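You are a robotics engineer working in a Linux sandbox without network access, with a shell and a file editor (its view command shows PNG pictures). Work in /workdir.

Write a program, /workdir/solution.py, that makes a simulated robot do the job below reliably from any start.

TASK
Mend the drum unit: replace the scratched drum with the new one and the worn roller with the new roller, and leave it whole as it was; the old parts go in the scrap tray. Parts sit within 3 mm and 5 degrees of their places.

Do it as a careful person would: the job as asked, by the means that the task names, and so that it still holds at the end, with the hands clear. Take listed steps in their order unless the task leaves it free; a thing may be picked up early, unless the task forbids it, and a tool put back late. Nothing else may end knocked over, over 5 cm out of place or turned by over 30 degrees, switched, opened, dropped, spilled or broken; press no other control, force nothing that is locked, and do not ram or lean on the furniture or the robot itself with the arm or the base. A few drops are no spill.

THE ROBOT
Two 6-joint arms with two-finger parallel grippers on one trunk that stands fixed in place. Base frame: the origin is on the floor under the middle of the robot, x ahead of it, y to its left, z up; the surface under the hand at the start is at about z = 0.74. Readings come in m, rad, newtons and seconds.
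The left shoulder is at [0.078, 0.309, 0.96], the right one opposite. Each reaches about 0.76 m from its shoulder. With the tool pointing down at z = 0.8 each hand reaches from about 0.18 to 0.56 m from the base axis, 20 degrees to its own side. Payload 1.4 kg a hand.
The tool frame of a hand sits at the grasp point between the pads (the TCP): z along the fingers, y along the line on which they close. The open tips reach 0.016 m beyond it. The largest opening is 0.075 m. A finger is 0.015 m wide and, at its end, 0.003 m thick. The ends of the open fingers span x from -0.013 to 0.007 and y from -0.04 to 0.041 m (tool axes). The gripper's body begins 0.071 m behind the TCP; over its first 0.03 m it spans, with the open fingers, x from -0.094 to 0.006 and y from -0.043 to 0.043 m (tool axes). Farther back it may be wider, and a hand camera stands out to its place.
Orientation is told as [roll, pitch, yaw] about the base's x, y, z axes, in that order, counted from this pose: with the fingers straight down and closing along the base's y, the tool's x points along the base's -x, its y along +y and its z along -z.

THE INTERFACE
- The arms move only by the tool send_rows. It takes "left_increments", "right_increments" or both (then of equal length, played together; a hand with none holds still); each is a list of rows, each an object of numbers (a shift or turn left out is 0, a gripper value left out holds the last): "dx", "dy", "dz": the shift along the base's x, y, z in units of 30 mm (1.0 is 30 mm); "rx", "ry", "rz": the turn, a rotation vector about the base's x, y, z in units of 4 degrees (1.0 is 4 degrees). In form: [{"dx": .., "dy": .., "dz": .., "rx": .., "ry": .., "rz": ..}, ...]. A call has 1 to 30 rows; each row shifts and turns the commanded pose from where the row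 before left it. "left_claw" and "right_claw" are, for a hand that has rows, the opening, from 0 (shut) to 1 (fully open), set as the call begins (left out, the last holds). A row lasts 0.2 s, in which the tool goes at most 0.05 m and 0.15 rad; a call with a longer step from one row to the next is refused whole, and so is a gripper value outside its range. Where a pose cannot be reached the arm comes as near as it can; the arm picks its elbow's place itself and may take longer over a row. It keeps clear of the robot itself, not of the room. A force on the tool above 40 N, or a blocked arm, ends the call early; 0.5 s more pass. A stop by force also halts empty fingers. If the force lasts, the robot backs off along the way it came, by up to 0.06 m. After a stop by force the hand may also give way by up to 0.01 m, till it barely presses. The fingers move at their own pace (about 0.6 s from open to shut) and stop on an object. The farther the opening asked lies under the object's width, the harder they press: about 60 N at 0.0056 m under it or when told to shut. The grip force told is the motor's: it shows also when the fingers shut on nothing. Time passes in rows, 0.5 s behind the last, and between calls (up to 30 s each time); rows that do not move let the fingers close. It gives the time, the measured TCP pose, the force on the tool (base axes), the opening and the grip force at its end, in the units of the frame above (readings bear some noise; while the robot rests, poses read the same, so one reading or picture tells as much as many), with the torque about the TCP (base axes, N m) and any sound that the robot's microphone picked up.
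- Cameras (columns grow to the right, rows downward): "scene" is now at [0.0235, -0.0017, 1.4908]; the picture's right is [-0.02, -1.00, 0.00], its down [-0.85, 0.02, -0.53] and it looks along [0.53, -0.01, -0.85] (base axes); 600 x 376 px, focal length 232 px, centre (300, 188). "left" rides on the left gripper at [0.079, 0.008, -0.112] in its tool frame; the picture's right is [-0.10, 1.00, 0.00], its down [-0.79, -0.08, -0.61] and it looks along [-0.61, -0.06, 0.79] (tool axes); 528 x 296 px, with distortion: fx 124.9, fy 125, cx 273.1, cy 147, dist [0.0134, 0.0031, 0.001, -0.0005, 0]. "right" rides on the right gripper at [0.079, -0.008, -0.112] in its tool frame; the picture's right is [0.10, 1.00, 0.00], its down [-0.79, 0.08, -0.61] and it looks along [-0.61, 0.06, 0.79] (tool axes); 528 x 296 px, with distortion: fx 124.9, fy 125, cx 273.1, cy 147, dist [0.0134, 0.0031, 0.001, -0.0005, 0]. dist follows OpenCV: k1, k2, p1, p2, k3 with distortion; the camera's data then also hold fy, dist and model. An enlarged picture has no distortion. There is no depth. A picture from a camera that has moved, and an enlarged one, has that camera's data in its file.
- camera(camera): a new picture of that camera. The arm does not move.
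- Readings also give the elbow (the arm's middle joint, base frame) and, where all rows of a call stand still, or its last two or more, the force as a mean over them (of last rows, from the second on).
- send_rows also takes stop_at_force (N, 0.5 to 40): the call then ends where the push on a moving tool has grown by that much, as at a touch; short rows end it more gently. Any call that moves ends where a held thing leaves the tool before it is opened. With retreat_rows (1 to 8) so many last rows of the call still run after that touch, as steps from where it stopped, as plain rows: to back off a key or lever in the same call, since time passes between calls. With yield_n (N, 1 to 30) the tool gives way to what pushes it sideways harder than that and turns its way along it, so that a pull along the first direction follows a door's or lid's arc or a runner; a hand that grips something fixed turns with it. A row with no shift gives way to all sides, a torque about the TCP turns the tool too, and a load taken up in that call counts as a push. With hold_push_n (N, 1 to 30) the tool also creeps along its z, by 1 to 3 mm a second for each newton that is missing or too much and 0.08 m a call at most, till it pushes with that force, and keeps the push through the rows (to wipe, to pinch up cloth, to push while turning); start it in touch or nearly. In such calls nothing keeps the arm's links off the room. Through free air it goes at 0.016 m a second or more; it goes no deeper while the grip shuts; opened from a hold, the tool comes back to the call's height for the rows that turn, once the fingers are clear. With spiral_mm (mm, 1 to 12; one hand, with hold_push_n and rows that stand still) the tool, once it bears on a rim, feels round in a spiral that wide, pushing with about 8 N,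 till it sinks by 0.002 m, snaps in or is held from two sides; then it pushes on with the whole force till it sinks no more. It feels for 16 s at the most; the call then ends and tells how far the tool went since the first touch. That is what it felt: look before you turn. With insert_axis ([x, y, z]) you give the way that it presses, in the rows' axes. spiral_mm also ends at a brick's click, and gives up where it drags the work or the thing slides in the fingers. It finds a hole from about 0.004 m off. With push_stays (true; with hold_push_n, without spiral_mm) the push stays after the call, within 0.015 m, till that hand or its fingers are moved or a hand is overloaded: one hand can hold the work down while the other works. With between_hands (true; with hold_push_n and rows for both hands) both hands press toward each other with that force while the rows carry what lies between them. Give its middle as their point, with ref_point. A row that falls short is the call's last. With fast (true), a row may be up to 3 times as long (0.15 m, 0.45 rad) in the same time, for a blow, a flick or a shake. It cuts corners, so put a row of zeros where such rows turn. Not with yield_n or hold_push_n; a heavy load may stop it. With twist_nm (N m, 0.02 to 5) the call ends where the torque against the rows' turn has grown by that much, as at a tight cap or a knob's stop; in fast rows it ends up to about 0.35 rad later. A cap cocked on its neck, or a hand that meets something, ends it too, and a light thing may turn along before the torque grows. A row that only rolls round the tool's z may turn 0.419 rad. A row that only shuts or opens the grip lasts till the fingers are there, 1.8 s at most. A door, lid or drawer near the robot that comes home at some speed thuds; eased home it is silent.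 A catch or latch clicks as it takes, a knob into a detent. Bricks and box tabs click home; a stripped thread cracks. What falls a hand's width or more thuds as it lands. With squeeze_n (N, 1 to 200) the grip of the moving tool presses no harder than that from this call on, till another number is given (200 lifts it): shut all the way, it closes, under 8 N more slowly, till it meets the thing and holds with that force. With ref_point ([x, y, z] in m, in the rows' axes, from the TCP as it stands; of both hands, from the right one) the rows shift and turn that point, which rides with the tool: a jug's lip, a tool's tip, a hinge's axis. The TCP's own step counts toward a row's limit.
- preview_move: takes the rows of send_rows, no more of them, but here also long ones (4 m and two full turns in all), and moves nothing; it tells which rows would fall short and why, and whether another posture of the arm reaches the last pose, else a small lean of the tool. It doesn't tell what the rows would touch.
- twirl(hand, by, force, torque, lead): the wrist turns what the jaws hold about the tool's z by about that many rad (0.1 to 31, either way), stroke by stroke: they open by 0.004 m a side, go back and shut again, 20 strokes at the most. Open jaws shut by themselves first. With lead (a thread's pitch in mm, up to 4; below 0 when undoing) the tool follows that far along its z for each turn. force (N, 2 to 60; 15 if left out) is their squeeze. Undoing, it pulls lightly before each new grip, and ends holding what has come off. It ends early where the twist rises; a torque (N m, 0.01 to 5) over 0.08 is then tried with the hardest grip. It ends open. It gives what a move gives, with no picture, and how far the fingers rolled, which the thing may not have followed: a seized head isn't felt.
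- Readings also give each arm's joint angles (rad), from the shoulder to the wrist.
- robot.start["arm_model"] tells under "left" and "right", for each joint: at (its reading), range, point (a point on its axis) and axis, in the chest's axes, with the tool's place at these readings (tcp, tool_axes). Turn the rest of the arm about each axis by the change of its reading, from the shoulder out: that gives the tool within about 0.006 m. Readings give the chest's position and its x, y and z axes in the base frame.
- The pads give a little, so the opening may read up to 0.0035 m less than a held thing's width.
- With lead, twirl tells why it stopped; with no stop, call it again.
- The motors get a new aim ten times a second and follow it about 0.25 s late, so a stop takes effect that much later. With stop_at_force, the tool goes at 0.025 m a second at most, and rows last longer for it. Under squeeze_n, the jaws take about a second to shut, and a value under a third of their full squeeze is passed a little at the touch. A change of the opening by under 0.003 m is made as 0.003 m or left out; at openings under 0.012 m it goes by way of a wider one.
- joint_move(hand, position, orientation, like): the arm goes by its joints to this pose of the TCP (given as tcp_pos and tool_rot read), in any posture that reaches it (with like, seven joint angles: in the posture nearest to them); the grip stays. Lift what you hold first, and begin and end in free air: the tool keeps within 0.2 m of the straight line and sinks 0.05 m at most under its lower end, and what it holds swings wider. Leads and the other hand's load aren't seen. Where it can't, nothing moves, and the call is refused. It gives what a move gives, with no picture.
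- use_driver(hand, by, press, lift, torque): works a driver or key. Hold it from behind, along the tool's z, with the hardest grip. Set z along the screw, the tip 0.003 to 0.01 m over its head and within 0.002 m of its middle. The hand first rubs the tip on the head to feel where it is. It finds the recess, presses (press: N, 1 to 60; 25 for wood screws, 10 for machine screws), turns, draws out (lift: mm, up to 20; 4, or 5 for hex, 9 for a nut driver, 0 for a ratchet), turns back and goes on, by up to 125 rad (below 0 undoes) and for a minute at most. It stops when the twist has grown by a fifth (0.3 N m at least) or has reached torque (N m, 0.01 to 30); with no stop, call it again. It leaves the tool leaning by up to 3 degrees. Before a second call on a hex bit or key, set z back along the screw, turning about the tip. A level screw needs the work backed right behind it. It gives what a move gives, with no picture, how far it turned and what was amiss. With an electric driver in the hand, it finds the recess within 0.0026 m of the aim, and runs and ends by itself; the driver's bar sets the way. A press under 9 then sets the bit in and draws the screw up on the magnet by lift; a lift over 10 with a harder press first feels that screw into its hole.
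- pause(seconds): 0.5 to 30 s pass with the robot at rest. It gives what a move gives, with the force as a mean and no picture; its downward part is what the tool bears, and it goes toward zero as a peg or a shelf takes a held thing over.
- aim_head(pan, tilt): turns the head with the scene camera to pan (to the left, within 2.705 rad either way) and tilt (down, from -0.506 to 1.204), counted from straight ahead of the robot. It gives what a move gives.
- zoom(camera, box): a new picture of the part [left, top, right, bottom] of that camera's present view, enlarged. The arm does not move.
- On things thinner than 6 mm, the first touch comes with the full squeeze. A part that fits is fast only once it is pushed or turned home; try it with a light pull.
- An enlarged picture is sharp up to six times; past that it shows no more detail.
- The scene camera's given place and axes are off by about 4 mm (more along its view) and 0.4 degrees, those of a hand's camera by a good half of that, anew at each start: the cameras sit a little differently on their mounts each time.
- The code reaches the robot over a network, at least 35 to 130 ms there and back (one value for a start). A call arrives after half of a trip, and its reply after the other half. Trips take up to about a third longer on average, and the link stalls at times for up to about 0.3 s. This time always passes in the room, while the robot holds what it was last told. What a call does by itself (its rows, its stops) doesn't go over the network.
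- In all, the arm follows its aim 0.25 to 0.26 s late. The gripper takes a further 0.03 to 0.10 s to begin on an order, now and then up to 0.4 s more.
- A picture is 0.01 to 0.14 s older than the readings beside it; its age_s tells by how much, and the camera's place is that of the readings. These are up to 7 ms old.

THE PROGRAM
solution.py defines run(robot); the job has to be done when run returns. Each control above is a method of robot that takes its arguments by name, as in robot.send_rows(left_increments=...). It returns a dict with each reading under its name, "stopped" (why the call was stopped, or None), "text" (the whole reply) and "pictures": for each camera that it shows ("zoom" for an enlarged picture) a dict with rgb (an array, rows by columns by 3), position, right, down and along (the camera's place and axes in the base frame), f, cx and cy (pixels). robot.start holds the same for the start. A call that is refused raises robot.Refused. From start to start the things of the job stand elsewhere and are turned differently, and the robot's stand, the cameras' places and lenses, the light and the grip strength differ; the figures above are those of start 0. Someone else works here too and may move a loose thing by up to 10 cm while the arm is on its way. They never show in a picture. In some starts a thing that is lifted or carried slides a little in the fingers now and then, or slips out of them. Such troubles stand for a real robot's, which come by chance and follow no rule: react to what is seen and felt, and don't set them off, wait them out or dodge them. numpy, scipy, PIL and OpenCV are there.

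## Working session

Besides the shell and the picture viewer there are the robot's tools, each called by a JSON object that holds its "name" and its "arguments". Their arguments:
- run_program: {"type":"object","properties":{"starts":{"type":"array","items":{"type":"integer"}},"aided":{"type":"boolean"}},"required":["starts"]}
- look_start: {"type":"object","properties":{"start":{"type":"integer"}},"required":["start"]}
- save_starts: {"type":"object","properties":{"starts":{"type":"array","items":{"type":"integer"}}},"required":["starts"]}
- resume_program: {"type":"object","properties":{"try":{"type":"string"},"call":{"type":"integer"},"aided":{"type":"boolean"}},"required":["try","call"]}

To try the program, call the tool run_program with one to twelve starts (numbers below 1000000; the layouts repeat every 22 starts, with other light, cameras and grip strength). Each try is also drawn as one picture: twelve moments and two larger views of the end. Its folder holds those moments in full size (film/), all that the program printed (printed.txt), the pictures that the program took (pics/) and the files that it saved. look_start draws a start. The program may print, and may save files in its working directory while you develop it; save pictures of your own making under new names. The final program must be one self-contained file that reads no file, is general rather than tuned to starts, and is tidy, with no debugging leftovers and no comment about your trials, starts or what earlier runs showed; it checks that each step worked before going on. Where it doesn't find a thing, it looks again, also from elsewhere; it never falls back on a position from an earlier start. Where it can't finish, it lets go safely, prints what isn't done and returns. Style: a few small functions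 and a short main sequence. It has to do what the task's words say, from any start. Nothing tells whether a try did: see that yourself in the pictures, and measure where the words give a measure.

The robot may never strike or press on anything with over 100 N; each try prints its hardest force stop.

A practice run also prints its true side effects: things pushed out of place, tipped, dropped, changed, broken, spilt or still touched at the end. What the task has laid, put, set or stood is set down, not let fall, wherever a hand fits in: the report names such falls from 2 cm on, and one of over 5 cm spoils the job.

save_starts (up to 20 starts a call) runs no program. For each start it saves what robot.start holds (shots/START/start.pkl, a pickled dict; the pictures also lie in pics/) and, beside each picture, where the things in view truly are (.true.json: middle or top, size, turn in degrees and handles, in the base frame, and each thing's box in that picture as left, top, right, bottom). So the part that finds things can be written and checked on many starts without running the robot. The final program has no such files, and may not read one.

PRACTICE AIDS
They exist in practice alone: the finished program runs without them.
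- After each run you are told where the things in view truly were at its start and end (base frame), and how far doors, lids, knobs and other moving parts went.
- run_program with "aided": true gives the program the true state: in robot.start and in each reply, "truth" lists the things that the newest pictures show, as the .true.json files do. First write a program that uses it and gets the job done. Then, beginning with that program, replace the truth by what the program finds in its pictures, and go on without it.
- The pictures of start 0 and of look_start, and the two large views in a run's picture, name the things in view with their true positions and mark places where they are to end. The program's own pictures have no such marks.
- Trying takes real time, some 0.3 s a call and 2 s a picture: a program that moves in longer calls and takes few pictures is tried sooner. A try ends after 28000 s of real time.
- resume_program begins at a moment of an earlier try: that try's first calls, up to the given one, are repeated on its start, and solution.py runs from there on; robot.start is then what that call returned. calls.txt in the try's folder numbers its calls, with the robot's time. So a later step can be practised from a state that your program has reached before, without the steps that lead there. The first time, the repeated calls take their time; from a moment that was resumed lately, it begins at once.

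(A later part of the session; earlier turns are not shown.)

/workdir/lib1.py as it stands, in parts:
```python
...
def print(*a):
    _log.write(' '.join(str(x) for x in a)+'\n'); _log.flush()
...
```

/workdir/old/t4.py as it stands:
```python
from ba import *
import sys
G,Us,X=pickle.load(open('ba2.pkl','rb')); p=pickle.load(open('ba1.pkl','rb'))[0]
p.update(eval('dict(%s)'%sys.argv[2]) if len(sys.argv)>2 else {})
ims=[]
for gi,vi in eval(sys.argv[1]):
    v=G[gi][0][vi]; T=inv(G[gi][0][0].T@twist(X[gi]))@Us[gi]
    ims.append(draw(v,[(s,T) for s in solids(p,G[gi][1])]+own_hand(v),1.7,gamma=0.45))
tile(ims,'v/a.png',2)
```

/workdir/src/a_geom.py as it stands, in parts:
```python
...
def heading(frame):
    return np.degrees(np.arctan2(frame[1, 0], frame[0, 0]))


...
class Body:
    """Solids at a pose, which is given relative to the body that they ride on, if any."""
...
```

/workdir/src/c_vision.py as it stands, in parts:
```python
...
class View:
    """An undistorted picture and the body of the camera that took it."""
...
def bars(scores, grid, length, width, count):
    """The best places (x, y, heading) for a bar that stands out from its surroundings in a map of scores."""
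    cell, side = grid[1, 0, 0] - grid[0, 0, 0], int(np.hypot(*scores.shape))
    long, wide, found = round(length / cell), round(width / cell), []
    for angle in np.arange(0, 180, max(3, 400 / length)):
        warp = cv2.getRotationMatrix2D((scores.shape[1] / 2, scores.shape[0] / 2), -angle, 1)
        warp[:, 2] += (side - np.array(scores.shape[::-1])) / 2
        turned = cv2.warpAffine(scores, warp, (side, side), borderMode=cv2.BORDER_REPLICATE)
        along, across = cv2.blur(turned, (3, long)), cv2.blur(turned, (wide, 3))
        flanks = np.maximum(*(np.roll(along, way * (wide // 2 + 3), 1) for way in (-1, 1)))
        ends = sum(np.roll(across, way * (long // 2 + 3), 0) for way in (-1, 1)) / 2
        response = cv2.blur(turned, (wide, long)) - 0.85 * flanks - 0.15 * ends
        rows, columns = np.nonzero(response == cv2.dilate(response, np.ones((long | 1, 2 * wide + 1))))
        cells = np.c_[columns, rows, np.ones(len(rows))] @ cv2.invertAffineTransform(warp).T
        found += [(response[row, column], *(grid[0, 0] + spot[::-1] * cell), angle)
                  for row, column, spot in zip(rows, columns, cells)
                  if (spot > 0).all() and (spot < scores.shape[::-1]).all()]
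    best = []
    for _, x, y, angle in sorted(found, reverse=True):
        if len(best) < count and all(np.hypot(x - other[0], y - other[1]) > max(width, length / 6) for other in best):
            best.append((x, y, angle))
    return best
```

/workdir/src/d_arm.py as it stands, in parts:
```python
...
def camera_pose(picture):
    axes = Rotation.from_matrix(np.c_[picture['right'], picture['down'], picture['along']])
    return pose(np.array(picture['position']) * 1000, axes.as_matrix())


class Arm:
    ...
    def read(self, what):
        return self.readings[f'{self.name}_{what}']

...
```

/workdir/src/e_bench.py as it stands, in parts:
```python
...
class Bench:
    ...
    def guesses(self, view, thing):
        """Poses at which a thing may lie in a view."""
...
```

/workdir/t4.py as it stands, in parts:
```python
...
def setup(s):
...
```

```bash
cd /workdir && cat src/d_arm.py src/e_bench.py
```

```text
# ---------------------------------------------------------------- the arms

def finger(side, sections, colour):
    """A finger from its cross-sections (z, back edge, thickness)."""
    return [Solid([(x, side * y, z) for z, back, thick in pair for x in (back, 7.3) for y in (0, thick)], colour)
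            for pair in zip(sections, sections[1:])]


def skin(solids, spacing):
    """Points spread along the edges of solids."""
    return np.vstack([np.linspace(start, end, int(norm(end - start) / spacing) + 2)
                      for solid in solids for start, end in solid.ends])


FINGER_SECTIONS = (16, -4, 2.8), (-6, -22, 6.9), (-45, -56, 22), (-71, -82, 28)
FINGERS = {side: finger(side, FINGER_SECTIONS, 'robot') for side in (-1, 1)}
PALM = [block((-94, 7), (-45, 45), (-101, -60), 'robot'), block((-80, -8), (-36, 36), (-205, -100), 'robot'),
        block((74, 104), (-22, 22), (-138, -108), 'robot'), block((-8, 75), (-12, 12), (-130, -116), 'robot')]
FINGER_SKIN, PALM_SKIN = skin(FINGERS[1], 5), skin(PALM, 12)
UPPER_ARM, FOREARM, WRIST = 264.0, 252.2, 74.0
LINKS = [block((-40, length + 40), (-40, 40), (-40, 40), 'robot') for length in (UPPER_ARM, FOREARM, WRIST)]
LINK_SKINS = [skin([link], 20) for link in LINKS]
TOOL = shift(44, 0, 166.3)
JOINT_LIMITS = np.array([(-2.5, 2.5), (-3.1, 0.48), (0.26, 2.8), (-1.29, 1.77), (-1.53, 1.53), (-2.05, 2.05)])
STILL = np.zeros(6)


def camera_pose(picture):
    axes = Rotation.from_matrix(np.c_[picture['right'], picture['down'], picture['along']])
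    return pose(np.array(picture['position']) * 1000, axes.as_matrix())


class Arm:
    """One arm. Its hand is where the motors say, corrected by what its camera has shown."""

    def __init__(self, robot, name, readings):
        self.robot, self.name, self.readings = robot, name, readings
        self.side = 1 if name == 'left' else -1
        self.base = np.array(readings['chest position']) * 1000 + (60, 300 * self.side, 0)
        self.home = shift(250, 420 * self.side, 980) @ DOWN
        self.place_error, self.joint_error = np.zeros(3), np.zeros(6)
        self.hand = Body(PALM, self.told)
        self.camera = Body([], inv(self.told) @ camera_pose(robot.start['pictures'][name]), self.hand)
        self.has_looked = False

    def read(self, what):
        return self.readings[f'{self.name}_{what}']

    @property
    def told(self):
        axes = Rotation.from_euler('xyz', self.read('tool_rot')).as_matrix()
        return pose(np.array(self.read('tcp_pos')) * 1000, axes) @ DOWN

    @property
    def pose(self):
        return pose(self.place_error) @ self.forward(self.joints(self.told) + self.joint_error)

    @property
    def gap(self):
        return self.read('finger_gap') * 1000

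    def learn(self):
        """Correct the readings so that they give the hand's fitted pose."""
        for _ in range(3):
            joints = self.joints(self.told) + self.joint_error
            turns = [between(self.forward(joints), self.forward(joints + 0.01 * row))[3:] for row in np.eye(6)[3:]]
            self.joint_error[3:] += 0.01 * np.linalg.solve(np.transpose(turns), between(self.pose, self.hand.pose)[3:])
            self.place_error += between(self.pose, self.hand.pose)[:3]

    def joints(self, target):
        """The six joint angles that reach a pose."""
        wrist = pose(-self.base) @ target @ inv(TOOL)
        swing = np.arctan2(wrist[1, 3], wrist[0, 3])
        wrist = shift(-20) @ turn('z', -np.degrees(swing)) @ wrist
        pitch = np.arctan2(-wrist[2, 2], wrist[0, 2])
        out, down = wrist[0, 3] - WRIST * np.cos(pitch), -wrist[2, 3] - WRIST * np.sin(pitch)
        stretch = (out ** 2 + down ** 2 - UPPER_ARM ** 2 - FOREARM ** 2) / (2 * UPPER_ARM * FOREARM)
        bend = np.arccos(np.clip(stretch, -1, 1))
        lift = np.arctan2(down, out) - np.arctan2(FOREARM * np.sin(bend), UPPER_ARM + FOREARM * np.cos(bend))
        return np.array([swing, lift, bend, pitch - lift - bend, np.arcsin(wrist[1, 2]),
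                         np.arctan2(wrist[1, 0], wrist[1, 1])])

    def frames(self, joints):
        """The poses of the three links and of the tool."""
        swing, lift, bend, pitch, side, roll = np.degrees(joints)
        upper = pose(self.base) @ turn('z', swing) @ shift(20) @ turn('y', lift)
        fore = upper @ shift(UPPER_ARM) @ turn('y', bend)
        wrist = fore @ shift(FOREARM) @ turn('y', pitch)
        return upper, fore, wrist, wrist @ shift(WRIST) @ turn('z', side) @ turn('y', 90) @ turn('z', roll) @ TOOL

    def forward(self, joints):
        return self.frames(joints)[-1]

    def motors(self, target):
        """What the motors read with the hand truly at a pose."""
        return self.joints(pose(-self.place_error) @ target) - self.joint_error

    def margin(self, target):
        """How far (rad) the joints stay from their limits at a pose."""
        joints = self.motors(target)
        stretch = 1.6 * (np.cos(JOINT_LIMITS[2, 0]) - np.cos(joints[2]))
        return min((joints - JOINT_LIMITS[:, 0]).min(), (JOINT_LIMITS[:, 1] - joints).min(), stretch)

    def bodies(self, frame=None):
        """The palm, fingers and links, as they are or with the hand at another pose."""
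        hand = self.hand if frame is None else Body(PALM, frame)
        return [hand, *(Body(solids, shift(y=side * self.gap / 2), hand) for side, solids in FINGERS.items()),
                *(Body([solid], link) for solid, link in zip(LINKS, self.frames(self.joints(hand.pose))))]

    def skin(self, frame):
        """Points on the palm and links with the hand at a pose."""
        links = zip(self.frames(self.joints(frame)), LINK_SKINS)
        return np.vstack([carry(frame, PALM_SKIN), *(carry(*link) for link in list(links)[1:])])

    def send(self, steps, gap=None, **options):
        """Play steps of the tool; gives the last reply."""
        rows = [dict(zip(('dx', 'dy', 'dz', 'rx', 'ry', 'rz'), [*step[:3] / 30, *np.degrees(step[3:]) / 4]))
                for step in steps]
        if gap is not None:
            options[self.name + '_claw'] = float(np.clip(gap / 75, 0, 1))
        for first in range(0, len(rows), 30):
            reply = self.robot.send_rows(**{self.name + '_increments': rows[first:first + 30]}, **options)
            self.readings.update(reply)
            if reply['stopped']:
                break
        self.hand.local = self.pose
        return reply

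    def way(self, target):
        return between(self.told, self.forward(self.motors(target)))

    def step(self, change, pace=25, after=(), **options):
        """Move straight by a shift and turn, at most pace mm a row."""
        change = np.r_[change, STILL][:6]
        count = int(max(norm(change[:3]) / pace, norm(change[3:]) / 0.12)) + 1
        return self.send([change / count] * count + list(after), **options)

    def go(self, target, **options):
        return self.step(self.way(target), **options)

    def settle(self, target, **options):
        """Move to a pose and shake the friction out of the joints with a fading wiggle."""
        sway = np.r_[2, 2, 2, np.radians([0.6, 0.6, 0.6])]
        return self.go(target, after=np.diff([0, 1, -0.7, 0.5, -0.35, 0, 0])[:, None] * sway, **options)

    def travel(self, target, load=np.zeros((1, 3)), **options):
        """Move to a pose with all joints turning evenly, keeping the load's points (tool frame) from dipping."""
        start, end = self.joints(self.told), self.motors(target)
        path = [self.forward(joints) for joints in np.linspace(start, end, int(abs(end - start).max() / 0.06) + 2)]
        lowest = np.array([carry(frame, load)[:, 2].min() for frame in path])
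        path = [shift(z=dip) @ frame for dip, frame in zip(np.maximum(min(lowest[[0, -1]]) - lowest, 0), path)]
        path = [self.forward(np.clip(self.joints(frame), *JOINT_LIMITS.T)) for frame in path]
        return self.send([between(*pair) for pair in zip([self.told, *path[1:]], path[1:])], **options)

    def grip(self, gap, **options):
        return self.send([STILL], gap, **options)

    def force(self):
        """The upward force on the tool."""
        return self.read('wrist_force')[2]


# ---------------------------------------------------------------- knowing where things are

AREA_MIDDLE, AREA_EXTENT = (460, 50), (300, 500)
HAND_WINDOW = np.array([[-1.3, -1.18], [1.3, 0.28]])
SLIDES, LOOSE, LOOSE_ROD = (8, 8, 0, 0, 0, 4), (8, 8, 3, 3, 3, 8), (8, 8, 4, 0, 3, 4)


class Trouble(Exception):
    """A step did not go as planned."""


def doubt_of(thing):
    """How a thing may have moved unseen."""
    if not isinstance(thing, Part):
        return SLIDES
    return LOOSE_ROD if thing.round else LOOSE


def box_points(middle, extent, height=TABLE):
    return np.array([(*np.add(middle, np.multiply(extent, signs)), height)
                     for signs in itertools.product((-1, 1), repeat=2)])


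class Bench:
    """The robot, the things of the job and the ways of looking at them."""

    def __init__(self, robot):
        self.robot, self.lenses = robot, robot.start['pictures']
        readings = dict(robot.start)
        self.arms = [Arm(robot, name, readings) for name in ('left', 'right')]
        self.scene = None
        self.housing, self.tray = Body(HOUSING, np.eye(4)), Body(TRAY, np.eye(4))
        self.housing.name, self.tray.name = 'housing', 'scrap tray'
        self.guard, self.clips = guard_part(), [clip_part(-1), clip_part(1)]
        self.old_drum, self.new_drum = drum_part('scratched drum'), drum_part('new drum')
        self.worn_roller = roller_part('worn roller', WORN_ROLLER)
        self.new_roller = roller_part('new roller', NEW_ROLLER)
        self.things = [self.housing, self.guard, *self.clips, self.old_drum, self.worn_roller]
        for part in self.things[1:]:
            part.parent = self.housing

    def group(self, thing):
        """A thing with all that is fixed to it."""
        root = self.housing if thing.rides(self.housing) else thing
        return [root, *(other for other in self.things if other is not root and other.rides(root))]

    def view(self, arm, points):
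        """An enlarged picture of points, from an arm's camera or else from the head."""
        name, camera = (arm.name, arm.camera) if arm else ('scene', self.scene)
        lens = self.lenses[name]
        centre, size = np.array([lens['cx'], lens['cy']]), np.array(lens['rgb'].shape[1::-1])
        local = carry(inv(camera.pose), points)
        rays = local[:, :2] / np.maximum(local[:, 2:], 1)
        pixels = np.clip((np.clip(rays, *HAND_WINDOW) if arm else rays) * lens['f'] + centre, 0, size)
        span = np.clip((np.ptp(pixels, axis=0) / size).max(), 1 / 6, 1) * size
        corner = np.clip((pixels.max(0) + pixels.min(0) - span) / 2, 0, size - span)
        box = [round(edge) for edge in (*corner, *(corner + span))]
        return View(self.robot.zoom(camera=name, box=box)['pictures']['zoom'], camera)

    def view_of(self, arm, bodies, border):
        corners = np.vstack([body.corners for body in bodies])
        return self.view(arm, np.vstack([corners + way * border for way in (*np.eye(3)[:2], *-np.eye(3)[:2])]))

    def fit(self, views, subjects, doubts, reaches):
        for arm in self.arms:
            arm.hand.local = arm.pose
        others = [thing for thing in self.things if thing not in subjects]
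        fit(views, subjects, others + [body for arm in self.arms for body in arm.bodies()], doubts, reaches)

    def score(self, thing):
        return np.mean([body.match for body in self.group(thing)[:2]])

    def look(self, arm, thing, reaches=FINE, held=None, detail=None):
        """Fit how the hand stands to a thing and how a held part sits in the hand; tells if the thing is there."""
        group = self.group(thing)
        before = group[0].local
        views = [self.view_of(arm, group, 2 * reaches[0])]
        if detail is not None:
            views.append(self.view(arm, box_points(detail[:2], (25, 25), detail[2])))
        doubts = {arm.hand: (3, 3, 3, 1, 1, 1) if arm.has_looked else (12, 12, 12, 5, 5, 8), group[0]: doubt_of(group[0])}
        if not arm.has_looked:
            doubts[group[0]] = np.divide(doubts[group[0]], 4)
        if held:
            doubts[held] = (4, 4, 4, 0 if held.round else 4, 4, 4)
        self.fit(views, group + [held] * bool(held), doubts, reaches)
        if self.score(thing) < 0.4:
            group[0].local, arm.hand.local = before, arm.pose
            return False
        arm.learn()
        arm.has_looked = True
        return True

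    def guesses(self, view, thing):
        """Poses at which a thing may lie in a view."""
        marker = self.guard if self.guard.rides(thing) else thing
        solid, offset = marker.solids[0], inv(thing.pose) @ marker.pose
        (length, width, _), middle = solid.high - solid.low, carry(offset, (solid.low + solid.high) / 2)
        height = TABLE + (thing.foot + 6 * thing.round if isinstance(thing, Part) else 0)
        image, grid = top_view(view, AREA_MIDDLE, AREA_EXTENT, height + middle[2] + 20 * (marker in (self.housing, self.tray)))
        flips = (0, 180) if thing in (self.housing, self.guard) else (0,)
        return [shift(x, y, height) @ turn('z', angle + flip) @ shift(*-middle[:2])
                for x, y, angle in bars(likeness(image, solid.colour), grid, length, width, 4) for flip in flips]

    def search(self, thing):
        """Look for a thing all over the table."""
        view, group, results = self.view(None, box_points(AREA_MIDDLE, AREA_EXTENT)), self.group(thing), []
        for guess in self.guesses(view, thing):
            thing.local = guess
            self.fit([view], group, {thing: doubt_of(thing)}, (12, 8, 5, 3))
            results.append((self.score(thing), thing.local))
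        for _, thing.local in sorted(results, key=lambda result: -result[0])[:3]:
            if self.watch(thing):
                return True
        return False

    def watch(self, thing):
        """Fit a thing, about where it was, in a close picture from the head; tells if it is there."""
        group = self.group(thing)
        root, before = group[0], (group[0].local, self.scene.local)
        doubts = {root: doubt_of(root)}
        if root is self.housing:
            doubts[self.scene] = (0, 0, 4, 0.2, 0.2, 0.2)
        self.fit([self.view_of(None, group, 25)], group, doubts, COARSE[1:])
        if self.score(thing) < 0.5:
            root.local, self.scene.local = before
            return False
        return True

    def find(self, thing):
        """Find a thing with the head's camera, where it was last seen or else anywhere."""
        root = self.group(thing)[0]
        if not (root in self.things and self.watch(root)) and not self.search(root):
            raise Trouble(f'the {root.name} is not to be seen')
        if root not in self.things:
            self.things.append(root)

    def free_places(self):
        """A map of how far each place on the table is from the nearest thing or edge, its brightness and its (x, y)."""
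        image, grid = top_view(self.view(None, box_points(AREA_MIDDLE, AREA_EXTENT)), AREA_MIDDLE, AREA_EXTENT, TABLE)
        shade = np.log(cv2.GaussianBlur(image, (0, 0), 1.2) + 15)
        window = np.ones((5, 5))
        rough = (cv2.dilate(shade, window) - cv2.erode(shade, window)).max(-1) > 0.13
        brightness = image.mean(-1) / np.percentile(image.mean(-1), 75)
        plain = (brightness > 0.5) & (np.ptp(shade, axis=-1) < 0.5)
        near = (grid[..., 0] > 215) & (grid[..., 1] > self.tray.corners[:, 1].min())
        free = np.pad(~rough & plain & near, 1).astype(np.uint8)
        return 2 * cv2.distanceTransform(free, cv2.DIST_L2, 5)[1:-1, 1:-1], brightness, grid

    def align_camera(self, arm):
        """Find where a hand's camera sits on its mount from how it sees the open fingertips."""
        tips, roots = ([Body(finger(side, sections, colour), shift(y=side * arm.gap / 2), arm.hand) for side in (-1, 1)]
                       for sections, colour in ((FINGER_SECTIONS[:2], 'black'), (FINGER_SECTIONS[1:], 'robot')))
        before = arm.camera.local
        fit([self.view_of(arm, tips, 8)], tips, roots, {arm.camera: (3, 3, 5, 0, 0, 0)}, (8, 6, 4, 3, 2, 1, 1))
        if min(tip.match for tip in tips) < 0.45:
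            arm.camera.local = before
            return False
        return True
```

```bash
cd /workdir && cat src/f_plan.py src/g_job.py src/z_main.py; cat dev.py build.py lib.py
```

```text
# ---------------------------------------------------------------- choosing hands and grips

HOVER = 55
HOLD_FORCE, PULL_FORCE, UNIT_WEIGHT = 28, 9, 5.5


def tip_pose(lean, depth):
    """The tool leaning towards x, with the fingertips' lowest corner depth under the origin."""
    corner = max(7.3 * np.sin(np.radians(lean)), -4 * np.sin(np.radians(lean)))
    return turn('y', -lean) @ DOWN @ shift(-1.5, 0, (depth - 0.8 * corner) / np.cos(np.radians(lean)) - 16)


def grips(part):
    """Ways to hold a part: a cost, the tool's pose in the part's frame and the width between the pads.

    Rods are taken off the middle, so that the hand's camera sees their nearer end.
    """
    for (quarter, width), flip, lean in itertools.product(enumerate(part.widths), (0, 180), range(-10, 45, 5)):
        if not (part.round and flip):
            cost = ((lean - 8) / 35) ** 2 + 0.4 * (width < 15 and not part.round)
            yield cost, turn('z', 90 * quarter + flip) @ shift(-32 * part.round) @ tip_pose(lean, part.depth), width


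def stances(part, frame):
    """The poses in which a part fills the same place, each with a cost."""
    if not part.round:
        return [(0, frame)]
    side = np.cross((0, 0, 1), frame[:3, 0])
    frame = pose(frame[:3, 3], np.c_[frame[:3, 0], side / norm(side), np.cross(frame[:3, 0], side / norm(side))])
    return [((roll / 40) ** 2, frame @ turn('z', flip) @ turn('x', roll))
            for flip in (0, 180) for roll in range(-40, 50, 10)]


def strain(arm, frame):
    """A cost for how near to its limits an arm works at a pose and above it."""
    margin = min(arm.margin(frame), arm.margin(shift(z=HOVER) @ frame))
    return np.inf if margin < 0.1 else 12 * max(0.4 - margin, 0) ** 2


def has_room(arm, frame, gap, obstacles, play=0.8):
    """Whether the fingers, the palm and the links stay clear of the table and the obstacles."""
    fingers = np.vstack([carry(frame, (FINGER_SKIN + (0, gap / 2, 0)) * (1, side, 1)) for side in (-1, 1)])
    skin = arm.skin(frame)
    return (skin[:, 2].min() > TABLE + 35 and Body(STAND, np.eye(4)).distance(skin) > 5
            and all(body.distance(fingers) > play and body.distance(skin) > 8 for body in obstacles))


def best_place(arm, part, grip, gap, places, obstacles):
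    """The cheapest of the places at which an arm can hold a part with a grip, and its cost."""
    options = [(cost + extra + strain(arm, stance @ grip), stance)
               for cost, place in places for extra, stance in stances(part, place)]
    for cost, stance in sorted(options, key=lambda option: option[0])[:12]:
        if cost < np.inf and has_room(arm, stance @ grip, gap, obstacles):
            return cost, stance
    return np.inf, None


def plans(bench, part, places):
    """Ways to take a part to one of the places, best first: arm, grip, width, the part's stance now and there."""
    obstacles, found = [thing for thing in bench.things if thing is not part], []
    for arm, (cost, grip, width) in itertools.product(bench.arms, grips(part)):
        taking, source = best_place(arm, part, grip, width + 12, [(0, part.pose)], obstacles)
        if taking < np.inf:
            leaving, target = best_place(arm, part, grip, width + 10, places, obstacles)
            if leaving < np.inf:
                found.append((cost + taking + leaving, (arm, grip, width, source, target)))
    return [plan for _, plan in sorted(found, key=lambda option: option[0])]


def holds(part):
    """Ways to press on the hopper so that the housing stays down while a part is pulled: cost and tool pose."""
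    for x, y in itertools.product((-117, -55, -25, 0, 25, 55, 117), (20, 33.5)):
        load = (HOLD_FORCE * np.array([x, y]) - PULL_FORCE * part.seat[:2, 3]) / (HOLD_FORCE + UNIT_WEIGHT - PULL_FORCE)
        tipping = (abs(load) / (139, 39)).max()
        if tipping < 1:
            for tilt, towards, spin in itertools.product((0, 12, 24, 36), range(0, 360, 45), range(0, 360, 45)):
                if tilt or not towards:
                    axes = turn('z', towards) @ turn('y', -tilt) @ turn('z', spin) @ DOWN
                    lowest = carry(axes, list(itertools.product((-4, 7.3), (-2.8, 2.8), [16])))
                    tip = lowest[lowest[:, 2] < lowest[:, 2].min() + 1].mean(0)
                    yield tipping ** 4 + (tilt / 40) ** 2, shift(x, y, 34.5) @ pose(-tip) @ axes


def plan_hold(bench, part, puller, frame):
    """The best pose, in the housing's frame, for the other hand to hold it down while a part is pulled."""
    holder = next(arm for arm in bench.arms if arm is not puller)
    pulling = [body for rise in (0, HOVER) for body in puller.bodies(shift(z=rise) @ frame)]
    options = [(cost + strain(holder, bench.housing.pose @ hold), hold) for cost, hold in holds(part)]
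    for cost, hold in sorted(options, key=lambda option: option[0]):
        there = shift(z=5) @ bench.housing.pose @ hold
        if cost < np.inf and has_room(holder, there, 0, bench.things, play=3.5):
            points = np.vstack([holder.skin(there), carry(there, FINGER_SKIN)])
            if all(body.distance(points) > 22 for body in pulling):
                return holder, hold
    return None


def parking_places(bench, part):
    """Free places on the table for a part to stand, with their costs. Clips show best on dark ground."""
    room, brightness, grid = bench.free_places()
    solid, found = part.solids[0], []
    rim = skin([solid], 10)
    for turned in range(-120, 121, 30):
        axes = turn('z', heading(part.pose) + turned)
        cells = np.round(carry(axes, rim)[:, :2] / 2).astype(int)
        clearance = np.min([np.roll(room, tuple(-cell), (0, 1))[::10, ::10] for cell in cells], axis=0)
        for (x, y), clear, bright in zip(grid[::10, ::10][clearance > 12], clearance[clearance > 12],
                                         brightness[::10, ::10][clearance > 12]):
            way = np.hypot(x - part.pose[0, 3], y - part.pose[1, 3])
            cost = max(45 - clear, 0) / 25 + way / 500 + abs(turned) / 200 + max(x - 480, 290 - x, 0) / 100
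            found.append((cost + bright * (part is not bench.guard), shift(x, y, TABLE + part.foot) @ axes))
    places = []
    for cost, place in sorted(found, key=lambda option: option[0]):
        if len(places) < 40 and all(norm(between(place, other) * (1, 1, 1, 0, 0, 100)) > 45 for _, other in places):
            places.append((cost, place))
    return places


def tray_places(bench, part):
    """Lanes along the scrap tray that are free for a rod."""
    lanes = [bench.tray.pose @ shift(0, y, 4 + part.foot) for y in (-30, -20, 0, 20, 30)]
    axis = np.linspace((-110, 0, 0), (110, 0, 0), 12)
    gaps = [min([30] + [thing.distance(carry(lane, axis)) - part.foot for thing in bench.things
                        if thing not in (part, bench.tray)]) for lane in lanes]
    return [(cost + (30 - gap) / 30, lane) for lane, gap, cost in zip(lanes, gaps, (0.1, 0, 0.6, 0, 0.1)) if gap > 3]


# ---------------------------------------------------------------- moves

CRUISE = TABLE + 95


def carried(bench, arm):
    return next((thing for thing in bench.things if thing.parent is arm.hand), None)


def fly(bench, arm, target, gap=None):
    """Go up, over everything on the table and down to a pose, with whatever the hand carries."""
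    part = carried(bench, arm)
    load = np.vstack([[(0, 0, 16)], *([carry(inv(arm.hand.pose), part.corners)] if part else [])])
    rise, drop = (max(CRUISE - carry(frame, load)[:, 2].min(), 0) for frame in (arm.pose, target))
    if rise > 3:
        arm.step([0, 0, rise])
    arm.travel(shift(z=drop) @ target, load, gap=gap)
    check_grip(bench, arm)
    if norm(arm.way(shift(z=drop) @ target)[:3]) > 30:
        raise Trouble('the arm was held up')
    arm.settle(target)


def go_home(bench, arm):
    if norm(arm.way(arm.home)[:3]) > 30:
        arm.step([0, 0, max(CRUISE + 20 - arm.pose[2, 3], 1)])
        arm.travel(arm.home)


def check_grip(bench, arm):
    part = carried(bench, arm)
    if part and arm.gap < min(part.widths) - 5:
        part.attach(None)
        raise Trouble(f'the {part.name} slipped out')


def close_in(bench, arm, thing, local, gap, rise=14):
    """Bring the hand to a pose that is given in a thing's frame, looking on the way."""
    fly(bench, arm, shift(z=HOVER) @ thing.pose @ local, gap)
    if not bench.look(arm, thing, COARSE):
        raise Trouble(f'the {thing.name} is not where it was')
    for _ in range(4):
        arm.settle(shift(z=rise) @ thing.pose @ local)
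        if not bench.look(arm, thing, detail=(thing.pose @ local @ shift(z=16))[:3, 3]):
            raise Trouble(f'the {thing.name} is lost from sight')
        error = arm.way(shift(z=rise) @ thing.pose @ local)
        if norm(error[:2]) < 2 and norm(error[3:]) < 0.03:
            break
    arm.settle(shift(z=4) @ thing.pose @ local, pace=8)
    arm.go(thing.pose @ local, pace=3)


def press(arm, force, travel):
    """Bear down till the force is reached; gives whether something clicked."""
    clicked, floor = False, arm.pose[2, 3] - travel
    for _ in range(10):
        missing = force - arm.force()
        if missing < 3 or clicked or arm.pose[2, 3] < floor:
            break
        reply = arm.step([0, 0, -np.clip(missing / 3.5, 2, 5)], pace=2.5, after=[STILL])
        clicked = 'click' in reply['text']
    return clicked


def hold_down(bench, arm, hold):
    close_in(bench, arm, bench.housing, hold, 0, rise=35)
    press(arm, HOLD_FORCE, 15)
    if arm.force() < HOLD_FORCE - 8:
        raise Trouble('the finger found no hold on the housing')


def take(bench, arm, part, grip, width):
    """Grip a part and lift it clear."""
    close_in(bench, arm, part, grip, width + 12)
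    arm.grip(0)
    if abs(arm.gap + 1 - width) > 3:
        raise Trouble(f'the grip missed the {part.name}')
    seated = part.parent is bench.housing
    part.attach(arm.hand)
    arm.step([0, 0, part.entry + 14 if seated else 20], pace=3)
    check_grip(bench, arm)


def release(bench, arm, part, parent=None):
    part.attach(parent)
    arm.grip(arm.gap + 11)
    arm.step([0, 0, 35], pace=8)


def set_down(bench, arm, part, place):
    """Lower a part till it rests on what is under it and let go."""
    fly(bench, arm, shift(z=32) @ place @ inv(part.local))
    arm.settle(shift(z=9) @ place @ inv(part.local), pace=10)
    for _ in range(3):
        arm.step([0, 0, place[2, 3] - 7 - part.pose[2, 3]], pace=3, stop_at_force=5)
        if part.pose[2, 3] < place[2, 3] + 3.5:
            break
    check_grip(bench, arm)
    release(bench, arm, part)


def line_up(bench, arm, part, seat, rise):
    """Hold a part over its seat, correcting till the camera sees it there."""
    focus = seat @ shift(-122 * part.round)
    for _ in range(6):
        arm.settle(shift(z=rise) @ bench.housing.pose @ seat @ inv(part.local))
        check_grip(bench, arm)
        detail = None if part is bench.guard else (shift(z=rise - 8) @ bench.housing.pose @ focus)[:3, 3]
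        if not bench.look(arm, bench.housing, held=part, detail=detail):
            raise Trouble('the housing is lost from sight')
        if misfit(bench, part, shift(z=rise) @ seat)[:2].max() < 0.8:
            return


def misfit(bench, part, seat):
    """How far the ends of a part are from those of a seat, along the housing's axes."""
    ends = np.array([part.solids[0].low, part.solids[0].high]) * (1, not part.round, 0)
    return abs(carry(inv(bench.housing.pose) @ part.pose, ends) - carry(seat, ends)).max(0)


def insert(bench, arm, part, place):
    """Put a part into the housing, push it home if it snaps, and let go."""
    seat = inv(bench.housing.pose) @ place
    fly(bench, arm, shift(z=part.entry + 25) @ place @ inv(part.local))
    if not bench.look(arm, bench.housing, COARSE[1:], held=part):
        raise Trouble('the housing is not where it was')
    line_up(bench, arm, part, seat, part.entry + 5)
    arm.go(bench.housing.pose @ seat @ inv(part.local), pace=3)
    if part.snaps:
        press(arm, 30, 12)
    bench.look(arm, bench.housing, held=part)
    release(bench, arm, part, bench.housing)
    part.local = part.seat


def move(bench, part, places, leave):
    """Take a part from where it is to the best of the places and leave it there."""
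    for arm, grip, width, source, target in plans(bench, part, places)[:12]:
        snapped = part.snaps and part.parent is bench.housing
        hold = plan_hold(bench, part, arm, source @ grip) if snapped else None
        if hold or not snapped:
            break
    else:
        raise Trouble(f'no hand can move the {part.name}')
    part.local = part.local @ inv(part.pose) @ source
    if hold:
        hold_down(bench, *hold)
    take(bench, arm, part, grip, width)
    if hold:
        go_home(bench, hold[0])
    leave(bench, arm, part, target)
    go_home(bench, arm)


def survey(bench):
    """Move the arms out of the view, find the things and set up the hands' cameras."""
    for arm in bench.arms:
        arm.travel(arm.home, gap=75)
    bench.robot.aim_head(pan=0.05, tilt=1.05)
    bench.scene = Body([], camera_pose(bench.robot.camera(camera='scene')['pictures']['scene']))
    if not bench.search(bench.housing):
        raise Trouble('the drum unit is not to be seen')
    for thing in (bench.tray, bench.new_drum, bench.new_roller):
        bench.find(thing)
    for arm in bench.arms:
        for y in (60, 160, 260):
            arm.travel(shift(270, bench.housing.pose[1, 3] + y * arm.side, CRUISE + 25) @ DOWN)
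            if bench.align_camera(arm):
                break
        go_home(bench, arm)


def run(robot):
    bench = Bench(robot)
    survey(bench)
    for part in (bench.guard, *bench.clips):
        bench.find(part)
        move(bench, part, parking_places(bench, part), set_down)
        bench.find(part)
    for part in (bench.old_drum, bench.worn_roller):
        bench.find(part)
        move(bench, part, tray_places(bench, part), set_down)
        bench.find(part)
    for part in (bench.new_roller, bench.new_drum, *bench.clips, bench.guard):
        bench.find(part)
        bench.find(bench.housing)
        move(bench, part, [(0, bench.housing.pose @ part.seat)], insert)
    bench.find(bench.housing)

import pickle, time, traceback
np.set_printoptions(precision=1,suppress=True,linewidth=200)
_log=open('log.txt','w')
def log(*a):
    _log.write(' '.join(str(x) for x in a)+'\n'); _log.flush()
def show(d): return np.r_[d[:3],np.degrees(d[3:])].round(1)
def xyz(T): return np.r_[T[:3,3],Rotation.from_matrix(T[:3,:3]).as_euler('xyz',degrees=True)].round(1)
class Spy:
    n=0; truth=None; last=None
    def __init__(s,r): s.r=r; s.start=r.start; s.Refused=r.Refused
    def __getattr__(s,name):
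        f=getattr(s.r,name)
        def call(**kw):
            r=f(**kw); Spy.n+=1
            if r.get('truth'): Spy.truth=r['truth']
            if name=='send_rows':
                for h in('left','right'):
                    if h+'_increments' not in kw: continue
                    extra=[l[:90] for l in r['text'].split('\n') if not l.startswith(('left_','right_','chest','head','clock','left joints','right joints'))]
                    log(f'    #{Spy.n}',h[0],'t',r['clock'],'p',(np.array(r[h+'_tcp_pos'])*1000).round(1),np.degrees(r[h+'_tool_rot']).round(1),'F',np.array(r[h+'_wrist_force']),'g',round(r[h+'_finger_gap']*1000,1),round(r[h+'_finger_force']),extra or '')
            return r
        return call
def tr(*names):
    if Spy.truth is None: return
    t=Spy.truth['things'] if isinstance(Spy.truth,dict) else Spy.truth
    log('   truth',[(x['name'],x['centre'],x['yaw'],x['tilt']) for x in t if any(n in x['name'] for n in names) and 'centre' in x])
def draw(view,subjects,others,scale=1,gamma=0.6):
    im=cv2.resize((255*(view.rgb/255.)**gamma).astype(np.uint8),None,fx=scale,fy=scale,interpolation=cv2.INTER_CUBIC)
    for q in view.pixels(outline(view,subjects,others)[0]): cv2.circle(im,tuple(((q+0.5)*scale*16-8).astype(int)),8,(0,255,255),-1,cv2.LINE_8,4)
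    return im[...,::-1].copy()
def _name(b): return getattr(b,'name','hand' if b.solids is PALM else 'cam' if not b.solids else 'tip')
_fit=fit; _k=[0]
def fit(views,subjects,others,doubts,reaches):
    _k[0]+=1; before={b:b.local for b in doubts}
    small=[{k:v for k,v in vars(w).items() if k!='image'} for w in views]
    if len(reaches)>4: pickle.dump((small,subjects,others,doubts,reaches),open(f'f{_k[0]:03}.pkl','wb'))
    _fit(views,subjects,others,doubts,reaches)
    if len(reaches)<=4: log(f'      guess',_name(subjects[0]),xyz(subjects[0].pose)[[0,1,2,5]],[round(float(s.match),2) for s in subjects[:2]]); return
    log(f'  f{_k[0]:03} #{Spy.n}',' '.join(f'{_name(s)}:{s.match:.2f}' for s in subjects),'|',' '.join(f'{_name(b)} {xyz(inv(before[b])@b.local)}' for b in doubts),'| at',xyz(subjects[0].pose))
    ims=[draw(v,subjects,others) for v in views]; cv2.imwrite(f'f{_k[0]:03}.jpg',np.hstack(ims),[cv2.IMWRITE_JPEG_QUALITY,92])
class _P(pickle.Pickler):
    pass
def _dump(obj,f):
    small,subjects,others,doubts,reaches=obj; ids={}; out=[]
    def b(x):
        if x is None: return None
        if id(x) not in ids:
            ids[id(x)]=len(out); out.append(None)
            out[ids[id(x)]]=dict(name=_name(x),solids=[(s.corners,s.colour) for s in x.solids],local=x.local,parent=b(x.parent))
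        return ids[id(x)]
    _pd(dict(views=[{**v,'camera':b(v['camera']),'rgb':cv2.imencode('.png',v['rgb'])[1]} for v in small],subjects=[b(x) for x in subjects],others=[b(x) for x in others],doubts={b(k):v for k,v in doubts.items()},reaches=reaches,bodies=out),f)
_pd=pickle.dump
class pickle: dump=staticmethod(_dump)
def _wrap(name,after=None):
    f=globals()[name]
    def g(*a,**k):
        log(name,*[getattr(x,'name') for x in a if hasattr(x,'name')],f'#{Spy.n}')
        r=f(*a,**k)
        if after: after(r,*a)
        return r
    globals()[name]=g
for _n in('move','hold_down','set_down','insert','line_up','release'): _wrap(_n)
_wrap('take',lambda r,bench,arm,part,grip,width:log('   grip',xyz(grip@DOWN),width))
_misfit=misfit
def misfit(bench,part,seat):
    r=_misfit(bench,part,seat); log('   misfit',r,xyz(inv(seat)@inv(bench.housing.pose)@part.pose)); return r
_run=run
def run(robot):
    try: _run(Spy(robot))
    except Exception:
        log(traceback.format_exc()); print(traceback.format_exc()[-400:])
import sys,pickle
# usage: build.py [final] | build.py dev exp.py
import glob,os
mods=sorted(glob.glob('src/[a-y]_*.py'))
src=''.join(open(f).read() for f in mods)
if sys.argv[1]=='final':
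    src+=open('src/z_main.py').read()
else:
    arm={s:pickle.load(open(f'shots/{s}/start.pkl','rb'))['arm_model'] for s in [0]}
    if os.path.exists('src/z_main.py'): src+=open('src/z_main.py').read()
    src+='\nARM=%r\n'%arm[0]+open('dev.py').read()+''.join(open(f).read() for f in sys.argv[2:])
open('solution.py','w').write(src)
import glob as _g
exec(''.join(open(f).read() for f in sorted(_g.glob('/workdir/src/[a-y]_*.py'))))
import pickle,json
np.set_printoptions(precision=2,suppress=True,linewidth=200)
```

```bash
cd /workdir && ls runs/013_start0 && cat runs/013_start0/log.txt | head -40 && cat t4.py && cat shots/0/pics/*scene*.true.json | head -c 3000
```

```text
calls.txt
f009.jpg
f009.pkl
f010.jpg
f010.pkl
f011.jpg
f011.pkl
film
film.png
log.txt
pics
printed.txt
solution.py
    #1 l t 1.2 p [251.  420.6 978.5] [ 0.2 -0.1  0.3] F [1.4 0.7 1.3] g 75.0 0 
    #2 r t 4.3 p [ 247.1 -420.9  981.5] [-0.1  0.3  0. ] F [ 3.2 -2.   1.5] g 75.0 0 
      guess housing [413.7  -7.9 740.  117.2] [0.14, 0.04]
      guess housing [422.   -4.4 740.  -62.5] [0.12, 0.07]
      guess housing [420.8 -71.6 740.  100.9] [0.36, 0.21]
      guess housing [430.6 -70.6 740.  -78.6] [0.27, 0.22]
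      guess housing [ 423.8 -178.9  740.    71.9] [0.17, 0.05]
      guess housing [ 433.2 -181.8  740.  -106.5] [0.21, 0.05]
      guess housing [ 472.5 -294.3  740.   156. ] [0.08, 0.07]
      guess housing [ 477.6 -286.1  740.   -24.7] [0.07, 0.06]
  f009 #6 housing:0.25 guard:0.06 clip:0.09 clip:0.47 scratched drum:0.18 worn roller:0.19 | housing [ 0.2 -0.2  0.  -0.  -0.  -0.4] cam [-0.   0.  -1.2  0.   0.  -0. ] | at [421.  -71.4 740.   -0.   -0.  100.5]
  f010 #7 housing:0.25 guard:0.09 clip:0.22 clip:0.23 scratched drum:0.16 worn roller:0.00 | housing [-2.7 -0.4 -0.  -0.  -0.  -2.3] cam [-0.   0.   6.4 -0.1 -0.1  0. ] | at [429.6 -68.  740.   -0.   -0.  -80.9]
  f011 #8 housing:0.12 guard:0.02 clip:0.07 clip:0.07 scratched drum:0.08 worn roller:0.00 | housing [-1.  -0.  -0.   0.   0.   0.5] cam [ 0.  -0.   0.2 -0.   0.   0. ] | at [ 433.5 -180.9  740.     0.     0.  -106. ]
Traceback (most recent call last):
  File "solution.py", line 1090, in run
    try: _run(Spy(robot))
         ~~~~^^^^^^^^^^^^
  File "solution.py", line 1005, in run
    survey(bench)
    ~~~~~~^^^^^^^
  File "solution.py", line 992, in survey
    raise Trouble('the drum unit is not to be seen')
<run_path>.Trouble: the drum unit is not to be seen

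from lib import *
import glob,time,sys
class R: pass
def setup(s):
    T={}
    for f in glob.glob(f'shots/{s}/pics/*.true.json'):
        for t in json.load(open(f))['things']:
            if 'centre' in t: T.setdefault(t['name'],t)
    r=R(); r.start=pickle.load(open(f'shots/{s}/start.pkl','rb')); b=Bench(r)
    P=lambda n,z=None:shift(*(np.array(T[n]['centre'][:2])*1000),z or T[n]['centre'][2]*1000)@turn('z',T[n]['yaw'])
    b.housing.local=P('drum housing',740); b.new_drum.local=P('new drum'); b.new_roller.local=P('new roller')
    b.tray.local=P('scrap tray',740)@turn('z',90) if 'scrap tray' in T else shift(*{4:(605,-163),8:(655,-313),14:(555,-313),16:(655,-163),19:(555,-213)}[s],740)
    b.things+=[b.tray,b.new_drum,b.new_roller]
    return b
def desc(p,part):
    arm,grip,width,src,tgt=p; lean=np.degrees(np.arccos(-grip[2,2]))*np.sign(-grip[2,0]+1e-9)
    roll=lambda T:round(np.degrees(np.arcsin(T[2,1])))
    return f"{arm.name[0]} w{width:.0f} l{lean:.0f}"+(f" r{roll(src)},{roll(tgt)}" if part.round else '')+f" m{arm.margin(src@grip):.2f},{arm.margin(tgt@grip):.2f}"
if __name__=='__main__':
  for s in map(int,sys.argv[1:]):
    b=setup(s); out=[]; t0=time.time(); U=b.housing.pose
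    def go(part,places,parent=None):
        for k,p in enumerate(plans(b,part,places)[:12]):
            snapped=part.snaps and part.parent is b.housing
            hold=plan_hold(b,part,p[0],p[3]@p[1]) if snapped else None
            if hold or not snapped: break
        else: out.append(part.name+' FAIL'); p=None
        if p: out.append(part.name[:6]+' '+desc(p,part)+(f" k{k} H{carry(hold[1],(0,0,16))[:2].round()} t{np.degrees(np.arccos(-hold[1][2,2])):.0f} m{hold[0].margin(U@hold[1]):.2f}" if hold else ''))
        part.parent=None; part.local=p[4] if p else places[0][1]
        if parent: part.parent=parent; part.local=part.seat
    park=lambda part,ys:[(abs(t)/200,shift(300,U[1,3]+y,740+part.foot)@turn('z',heading(U)+t)) for y in ys for t in range(-90,91,30)]
    go(b.guard,park(b.guard,(0,)))
    for c,y in zip(b.clips,(170,-170)): go(c,park(c,(y,)))
    for p in(b.old_drum,b.worn_roller): go(p,tray_places(b,p))
    for p in(b.new_roller,b.new_drum,*b.clips,b.guard): go(p,[(0,U@p.seat)],b.housing)
    print(s,round(time.time()-t0),' | '.join(out),flush=True)
{"time_s": 0.0, "things": [{"name": "drum housing", "centre": [0.441, -0.073, 0.77], "size": [0.278, 0.078, 0.06], "yaw": -88.0, "tilt": 0, "foot_top_z": [0.74, 0.8], "box": [277, 185, 359, 211]}, {"name": "new roller", "centre": [0.486, 0.13, 0.758], "size": [0.267, 0.012, 0.012], "yaw": 15.0, "tilt": 0, "foot_top_z": [0.752, 0.764], "box": [253, 161, 269, 220]}, {"name": "new drum", "centre": [0.474, 0.173, 0.764], "size": [0.267, 0.024, 0.024], "yaw": 15.0, "tilt": 0, "foot_top_z": [0.752, 0.776], "box": [240, 162, 258, 223]}, {"name": "drum guard", "centre": [0.436, -0.073, 0.796], "size": [0.216, 0.063, 0.041], "yaw": -88.0, "tilt": 0, "foot_top_z": [0.775, 0.817], "box": [285, 183, 350, 205]}, {"name":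 "bearing clip", "centre": [0.418, 0.055, 0.802], "size": [0.014, 0.024, 0.025], "yaw": -88.0, "tilt": 0, "foot_top_z": [0.789, 0.814], "box": [277, 193, 282, 201]}, {"name": "bearing clip", "centre": [0.425, -0.201, 0.802], "size": [0.014, 0.024, 0.025], "yaw": -88.0, "tilt": 0, "foot_top_z": [0.789, 0.814], "box": [352, 189, 358, 197]}, {"name": "scratched drum", "centre": [0.422, -0.073, 0.784], "size": [0.267, 0.024, 0.024], "yaw": -88.0, "tilt": 0, "foot_top_z": [0.772, 0.796], "box": [282, 193, 352, 203]}, {"name": "scrap", "top": [0.555, -0.313, 0.744], "size": [0.104, 0.294], "yaw": -90.0}, {"name": "memory card", "centre": [0.435, 0.312, 0.761], "size": [0.133, 0.004, 0.031], "yaw": -90.0, "tilt": 0, "foot_top_z": [0.746, 0.777], "box": [188, 198, 227, 202]}, {"name": "memory card", "centre": [0.47, 0.312, 0.761], "size": [0.133, 0.004, 0.031], "yaw": -90.0, "tilt": 0, "foot_top_z": [0.746, 0.777], "box": [190, 189, 229, 194]}, {"name": "push pin", "centre": [0.512, 0.369, 0.766], "size": [0.013, 0.013, 0.042], "yaw": 90.0, "tilt": 0, "foot_top_z": [0.745, 0.787]}, {"name": "push pin", "centre": [0.512, 0.331, 0.766], "size": [0.013, 0.013, 0.042], "yaw": 90.0, "tilt": 0, "foot_top_z": [0.745, 0.787]}, {"name": "push pin", "centre": [0.512, 0.293, 0.766], "size": [0.013, 0.013, 0.042], "yaw": 90.0, "tilt": 0, "foot_top_z": [0.745, 0.787]}, {"name": "main board", "centre": [0.52, 0.54, 0.759], "size": [0.244, 0.206, 0.038], "yaw": -90.0, "tilt": 0, "foot_top_z": [0.74, 0.778], "box": [110, 158, 192, 209]}, {"name": "scrap tray", "centre": [0.555, -0.313, 0.756], "size": [0.11, 0.3, 0.032], "yaw": -90.0, "tilt": 0, "foot_top_z": [0.74, 0.772], "box": [356, 140, 401, 207]}, {"name": "push pin", "centre": [0.512, 0.255, 0.766], "size": [0.013, 0.013, 0.042], "yaw":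 90.0, "tilt": 0, "foot_top_z": [0.745, 0.787]}]}
```

View /workdir/runs/013_start0/f009.jpg

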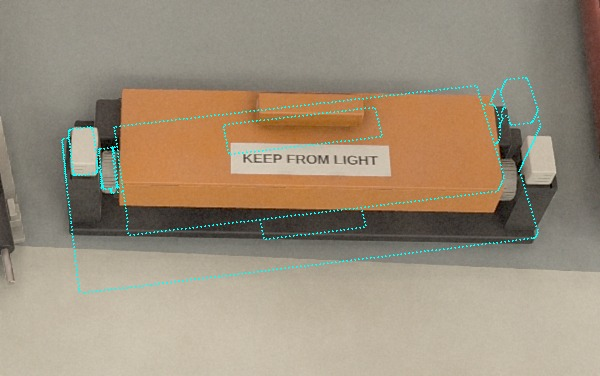

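```bash
cd /workdir && python3 - <<'E'
s=open('src/c_vision.py').read()
old=s[s.index("        along, across = cv2.blur(turned, (3, long))"):s.index("        response = cv2.blur")]
new="""        along, across = cv2.blur(turned, (band, long)), cv2.blur(turned, (wide, band))
        flanks = np.maximum(*(np.roll(along, way * ((wide + band) // 2 + 2), 1) for way in (-1, 1)))
        ends = np.maximum(*(np.roll(across, way * ((long + band) // 2 + 2), 0) for way in (-1, 1)))
"""
s=s.replace(old,new).replace("    long, wide, found = round(length / cell), round(width / cell), []\n","    long, wide, found = round(length / cell), round(width / cell), []\n    band = max(3, wide // 2)\n").replace("- 0.85 * flanks - 0.15 * ends","- 0.75 * flanks - 0.25 * ends")
open('src/c_vision.py','w').write(s)
E
cat > t5.py <<'E'
from t4 import *
for s in map(int,sys.argv[1:]):
    b=setup(s); pic=b.robot.start['pictures']['scene']; b.scene=Body([],camera_pose(pic)); v=View(pic,b.scene); out=[]; t0=time.time()
    for th in (b.housing,b.tray,b.new_drum,b.new_roller):
        T=th.pose; G=b.guesses(v,th); E=[xyz for xyz in ((*(inv(T)@g)[:2,3],(heading(inv(T)@g)+90)%180-90 if th is not b.housing else heading(inv(T)@g)) for g in G)]
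        k=int(np.argmin([abs(e[0])+abs(e[1])+2*abs(e[2]) for e in E])); out.append(f'{th.name[:7]} k{k} {np.round(E[k])}')
    print(s,' | '.join(out),round(time.time()-t0,1))
E
python3 t5.py $(seq 0 21)
```

```text
0 housing k1 [ -3. -13.   1.] | scrap t k1 [3. 5. 3.] | new dru k0 [12.  8.  0.] | new rol k1 [5. 6. 0.] 2.2
1 housing k1 [ -6. -14.   3.] | scrap t k2 [ -56. -119.   69.] | new dru k1 [-160.  108.  -82.] | new rol k2 [-134. -188.  -55.] 2.0
2 housing k1 [-2. -8. -3.] | scrap t k3 [  50. -149.    6.] | new dru k0 [14.  3.  0.] | new rol k3 [ 24. 306.  -8.] 2.2
3 housing k1 [ 1. -8. -1.] | scrap t k1 [-13.   2.   3.] | new dru k3 [-27.   4.   2.] | new rol k3 [-18. 289.   8.] 2.4
4 housing k1 [ -5. -10.   4.] | scrap t k2 [ -26. -149.   36.] | new dru k1 [ -17. -292.  -29.] | new rol k3 [2. 5. 1.] 2.1
5 housing k1 [ 8. -8. -2.] | scrap t k2 [10. -4.  0.] | new dru k0 [-42. 218.   1.] | new rol k2 [-57. 288.  -2.] 1.9
6 housing k1 [ 3. -7.  2.] | scrap t k3 [ 2. 28.  9.] | new dru k1 [12.  3. -3.] | new rol k1 [-103.  -82.   51.] 2.4
7 housing k1 [ 6. -8. -3.] | scrap t k1 [ 9. -5.  3.] | new dru k3 [161.  -0.   4.] | new rol k2 [-72. 302.  -5.] 1.8
8 housing k1 [-5. -7.  6.] | scrap t k0 [-162.  256.  -60.] | new dru k0 [13.  2.  0.] | new rol k1 [4. 3. 0.] 2.2
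9 housing k1 [ -6. -10.  -3.] | scrap t k3 [ 29. -79.  18.] | new dru k0 [13.  5. -1.] | new rol k1 [ 3.  6. -1.] 2.2
10 housing k1 [ -9. -10.   4.] | scrap t k3 [82. 11. -1.] | new dru k2 [-67. 206.   5.] | new rol k3 [ -50. -250.  -28.] 2.2
11 housing k1 [18. -4.  0.] | scrap t k3 [-205.  141.   81.] | new dru k0 [-2. -3.  1.] | new rol k0 [-11.  -7.  -2.] 2.1
12 housing k1 [ -4. -10.  -0.] | scrap t k1 [-4.  0.  3.] | new dru k0 [ 5. 10. 10.] | new rol k0 [  -6. -279.  -11.] 2.2
13 housing k1 [ 3. -8. -0.] | scrap t k1 [-121.  132.  -69.] | new dru k0 [-2. -5.  1.] | new rol k2 [ 3. -4. -1.] 2.0
14 housing k1 [  4. -11.   1.] | scrap t k2 [-2. 20.  6.] | new dru k0 [13.  4.  1.] | new rol k1 [-62. 313.  -3.] 1.8
15 housing k1 [ -7. -17.   6.] | scrap t k2 [ -68. -131.   36.] | new dru k0 [ 7. -1.  0.] | new rol k1 [-3. -2.  0.] 1.9
16 housing k1 [  2. -16.   6.] | scrap t k3 [-186.  -94.   66.] | new dru k0 [ 4. -8.  0.] | new rol k2 [ 0. -8.  0.] 1.7
17 housing k1 [ -2. -11.  -1.] | scrap t k1 [ -29. -180.   63.] | new dru k0 [10. 12.  0.] | new rol k3 [-137.  -71.   21.] 1.8
18 housing k1 [-10.  -1.  -2.] | scrap t k2 [  26. -139.   33.] | new dru k0 [ 7. 14.  1.] | new rol k2 [  8. 352.   4.] 1.9
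19 housing k1 [ 4. -8. -1.] | scrap t k1 [-12.  -4.   0.] | new dru k0 [ 7.  0. -1.] | new rol k2 [ -72. -110.   38.] 1.7
20 housing k3 [-30.  -9.   4.] | scrap t k2 [-4. -2.  0.] | new dru k0 [10.  3. -1.] | new rol k0 [8. 5. 2.] 2.2
21 housing k1 [-26.  -6.   6.] | scrap t k1 [ -40. -129.   54.] | new dru k0 [ 6.  9. -2.] | new rol k3 [-10. 299.   4.] 2.0
```

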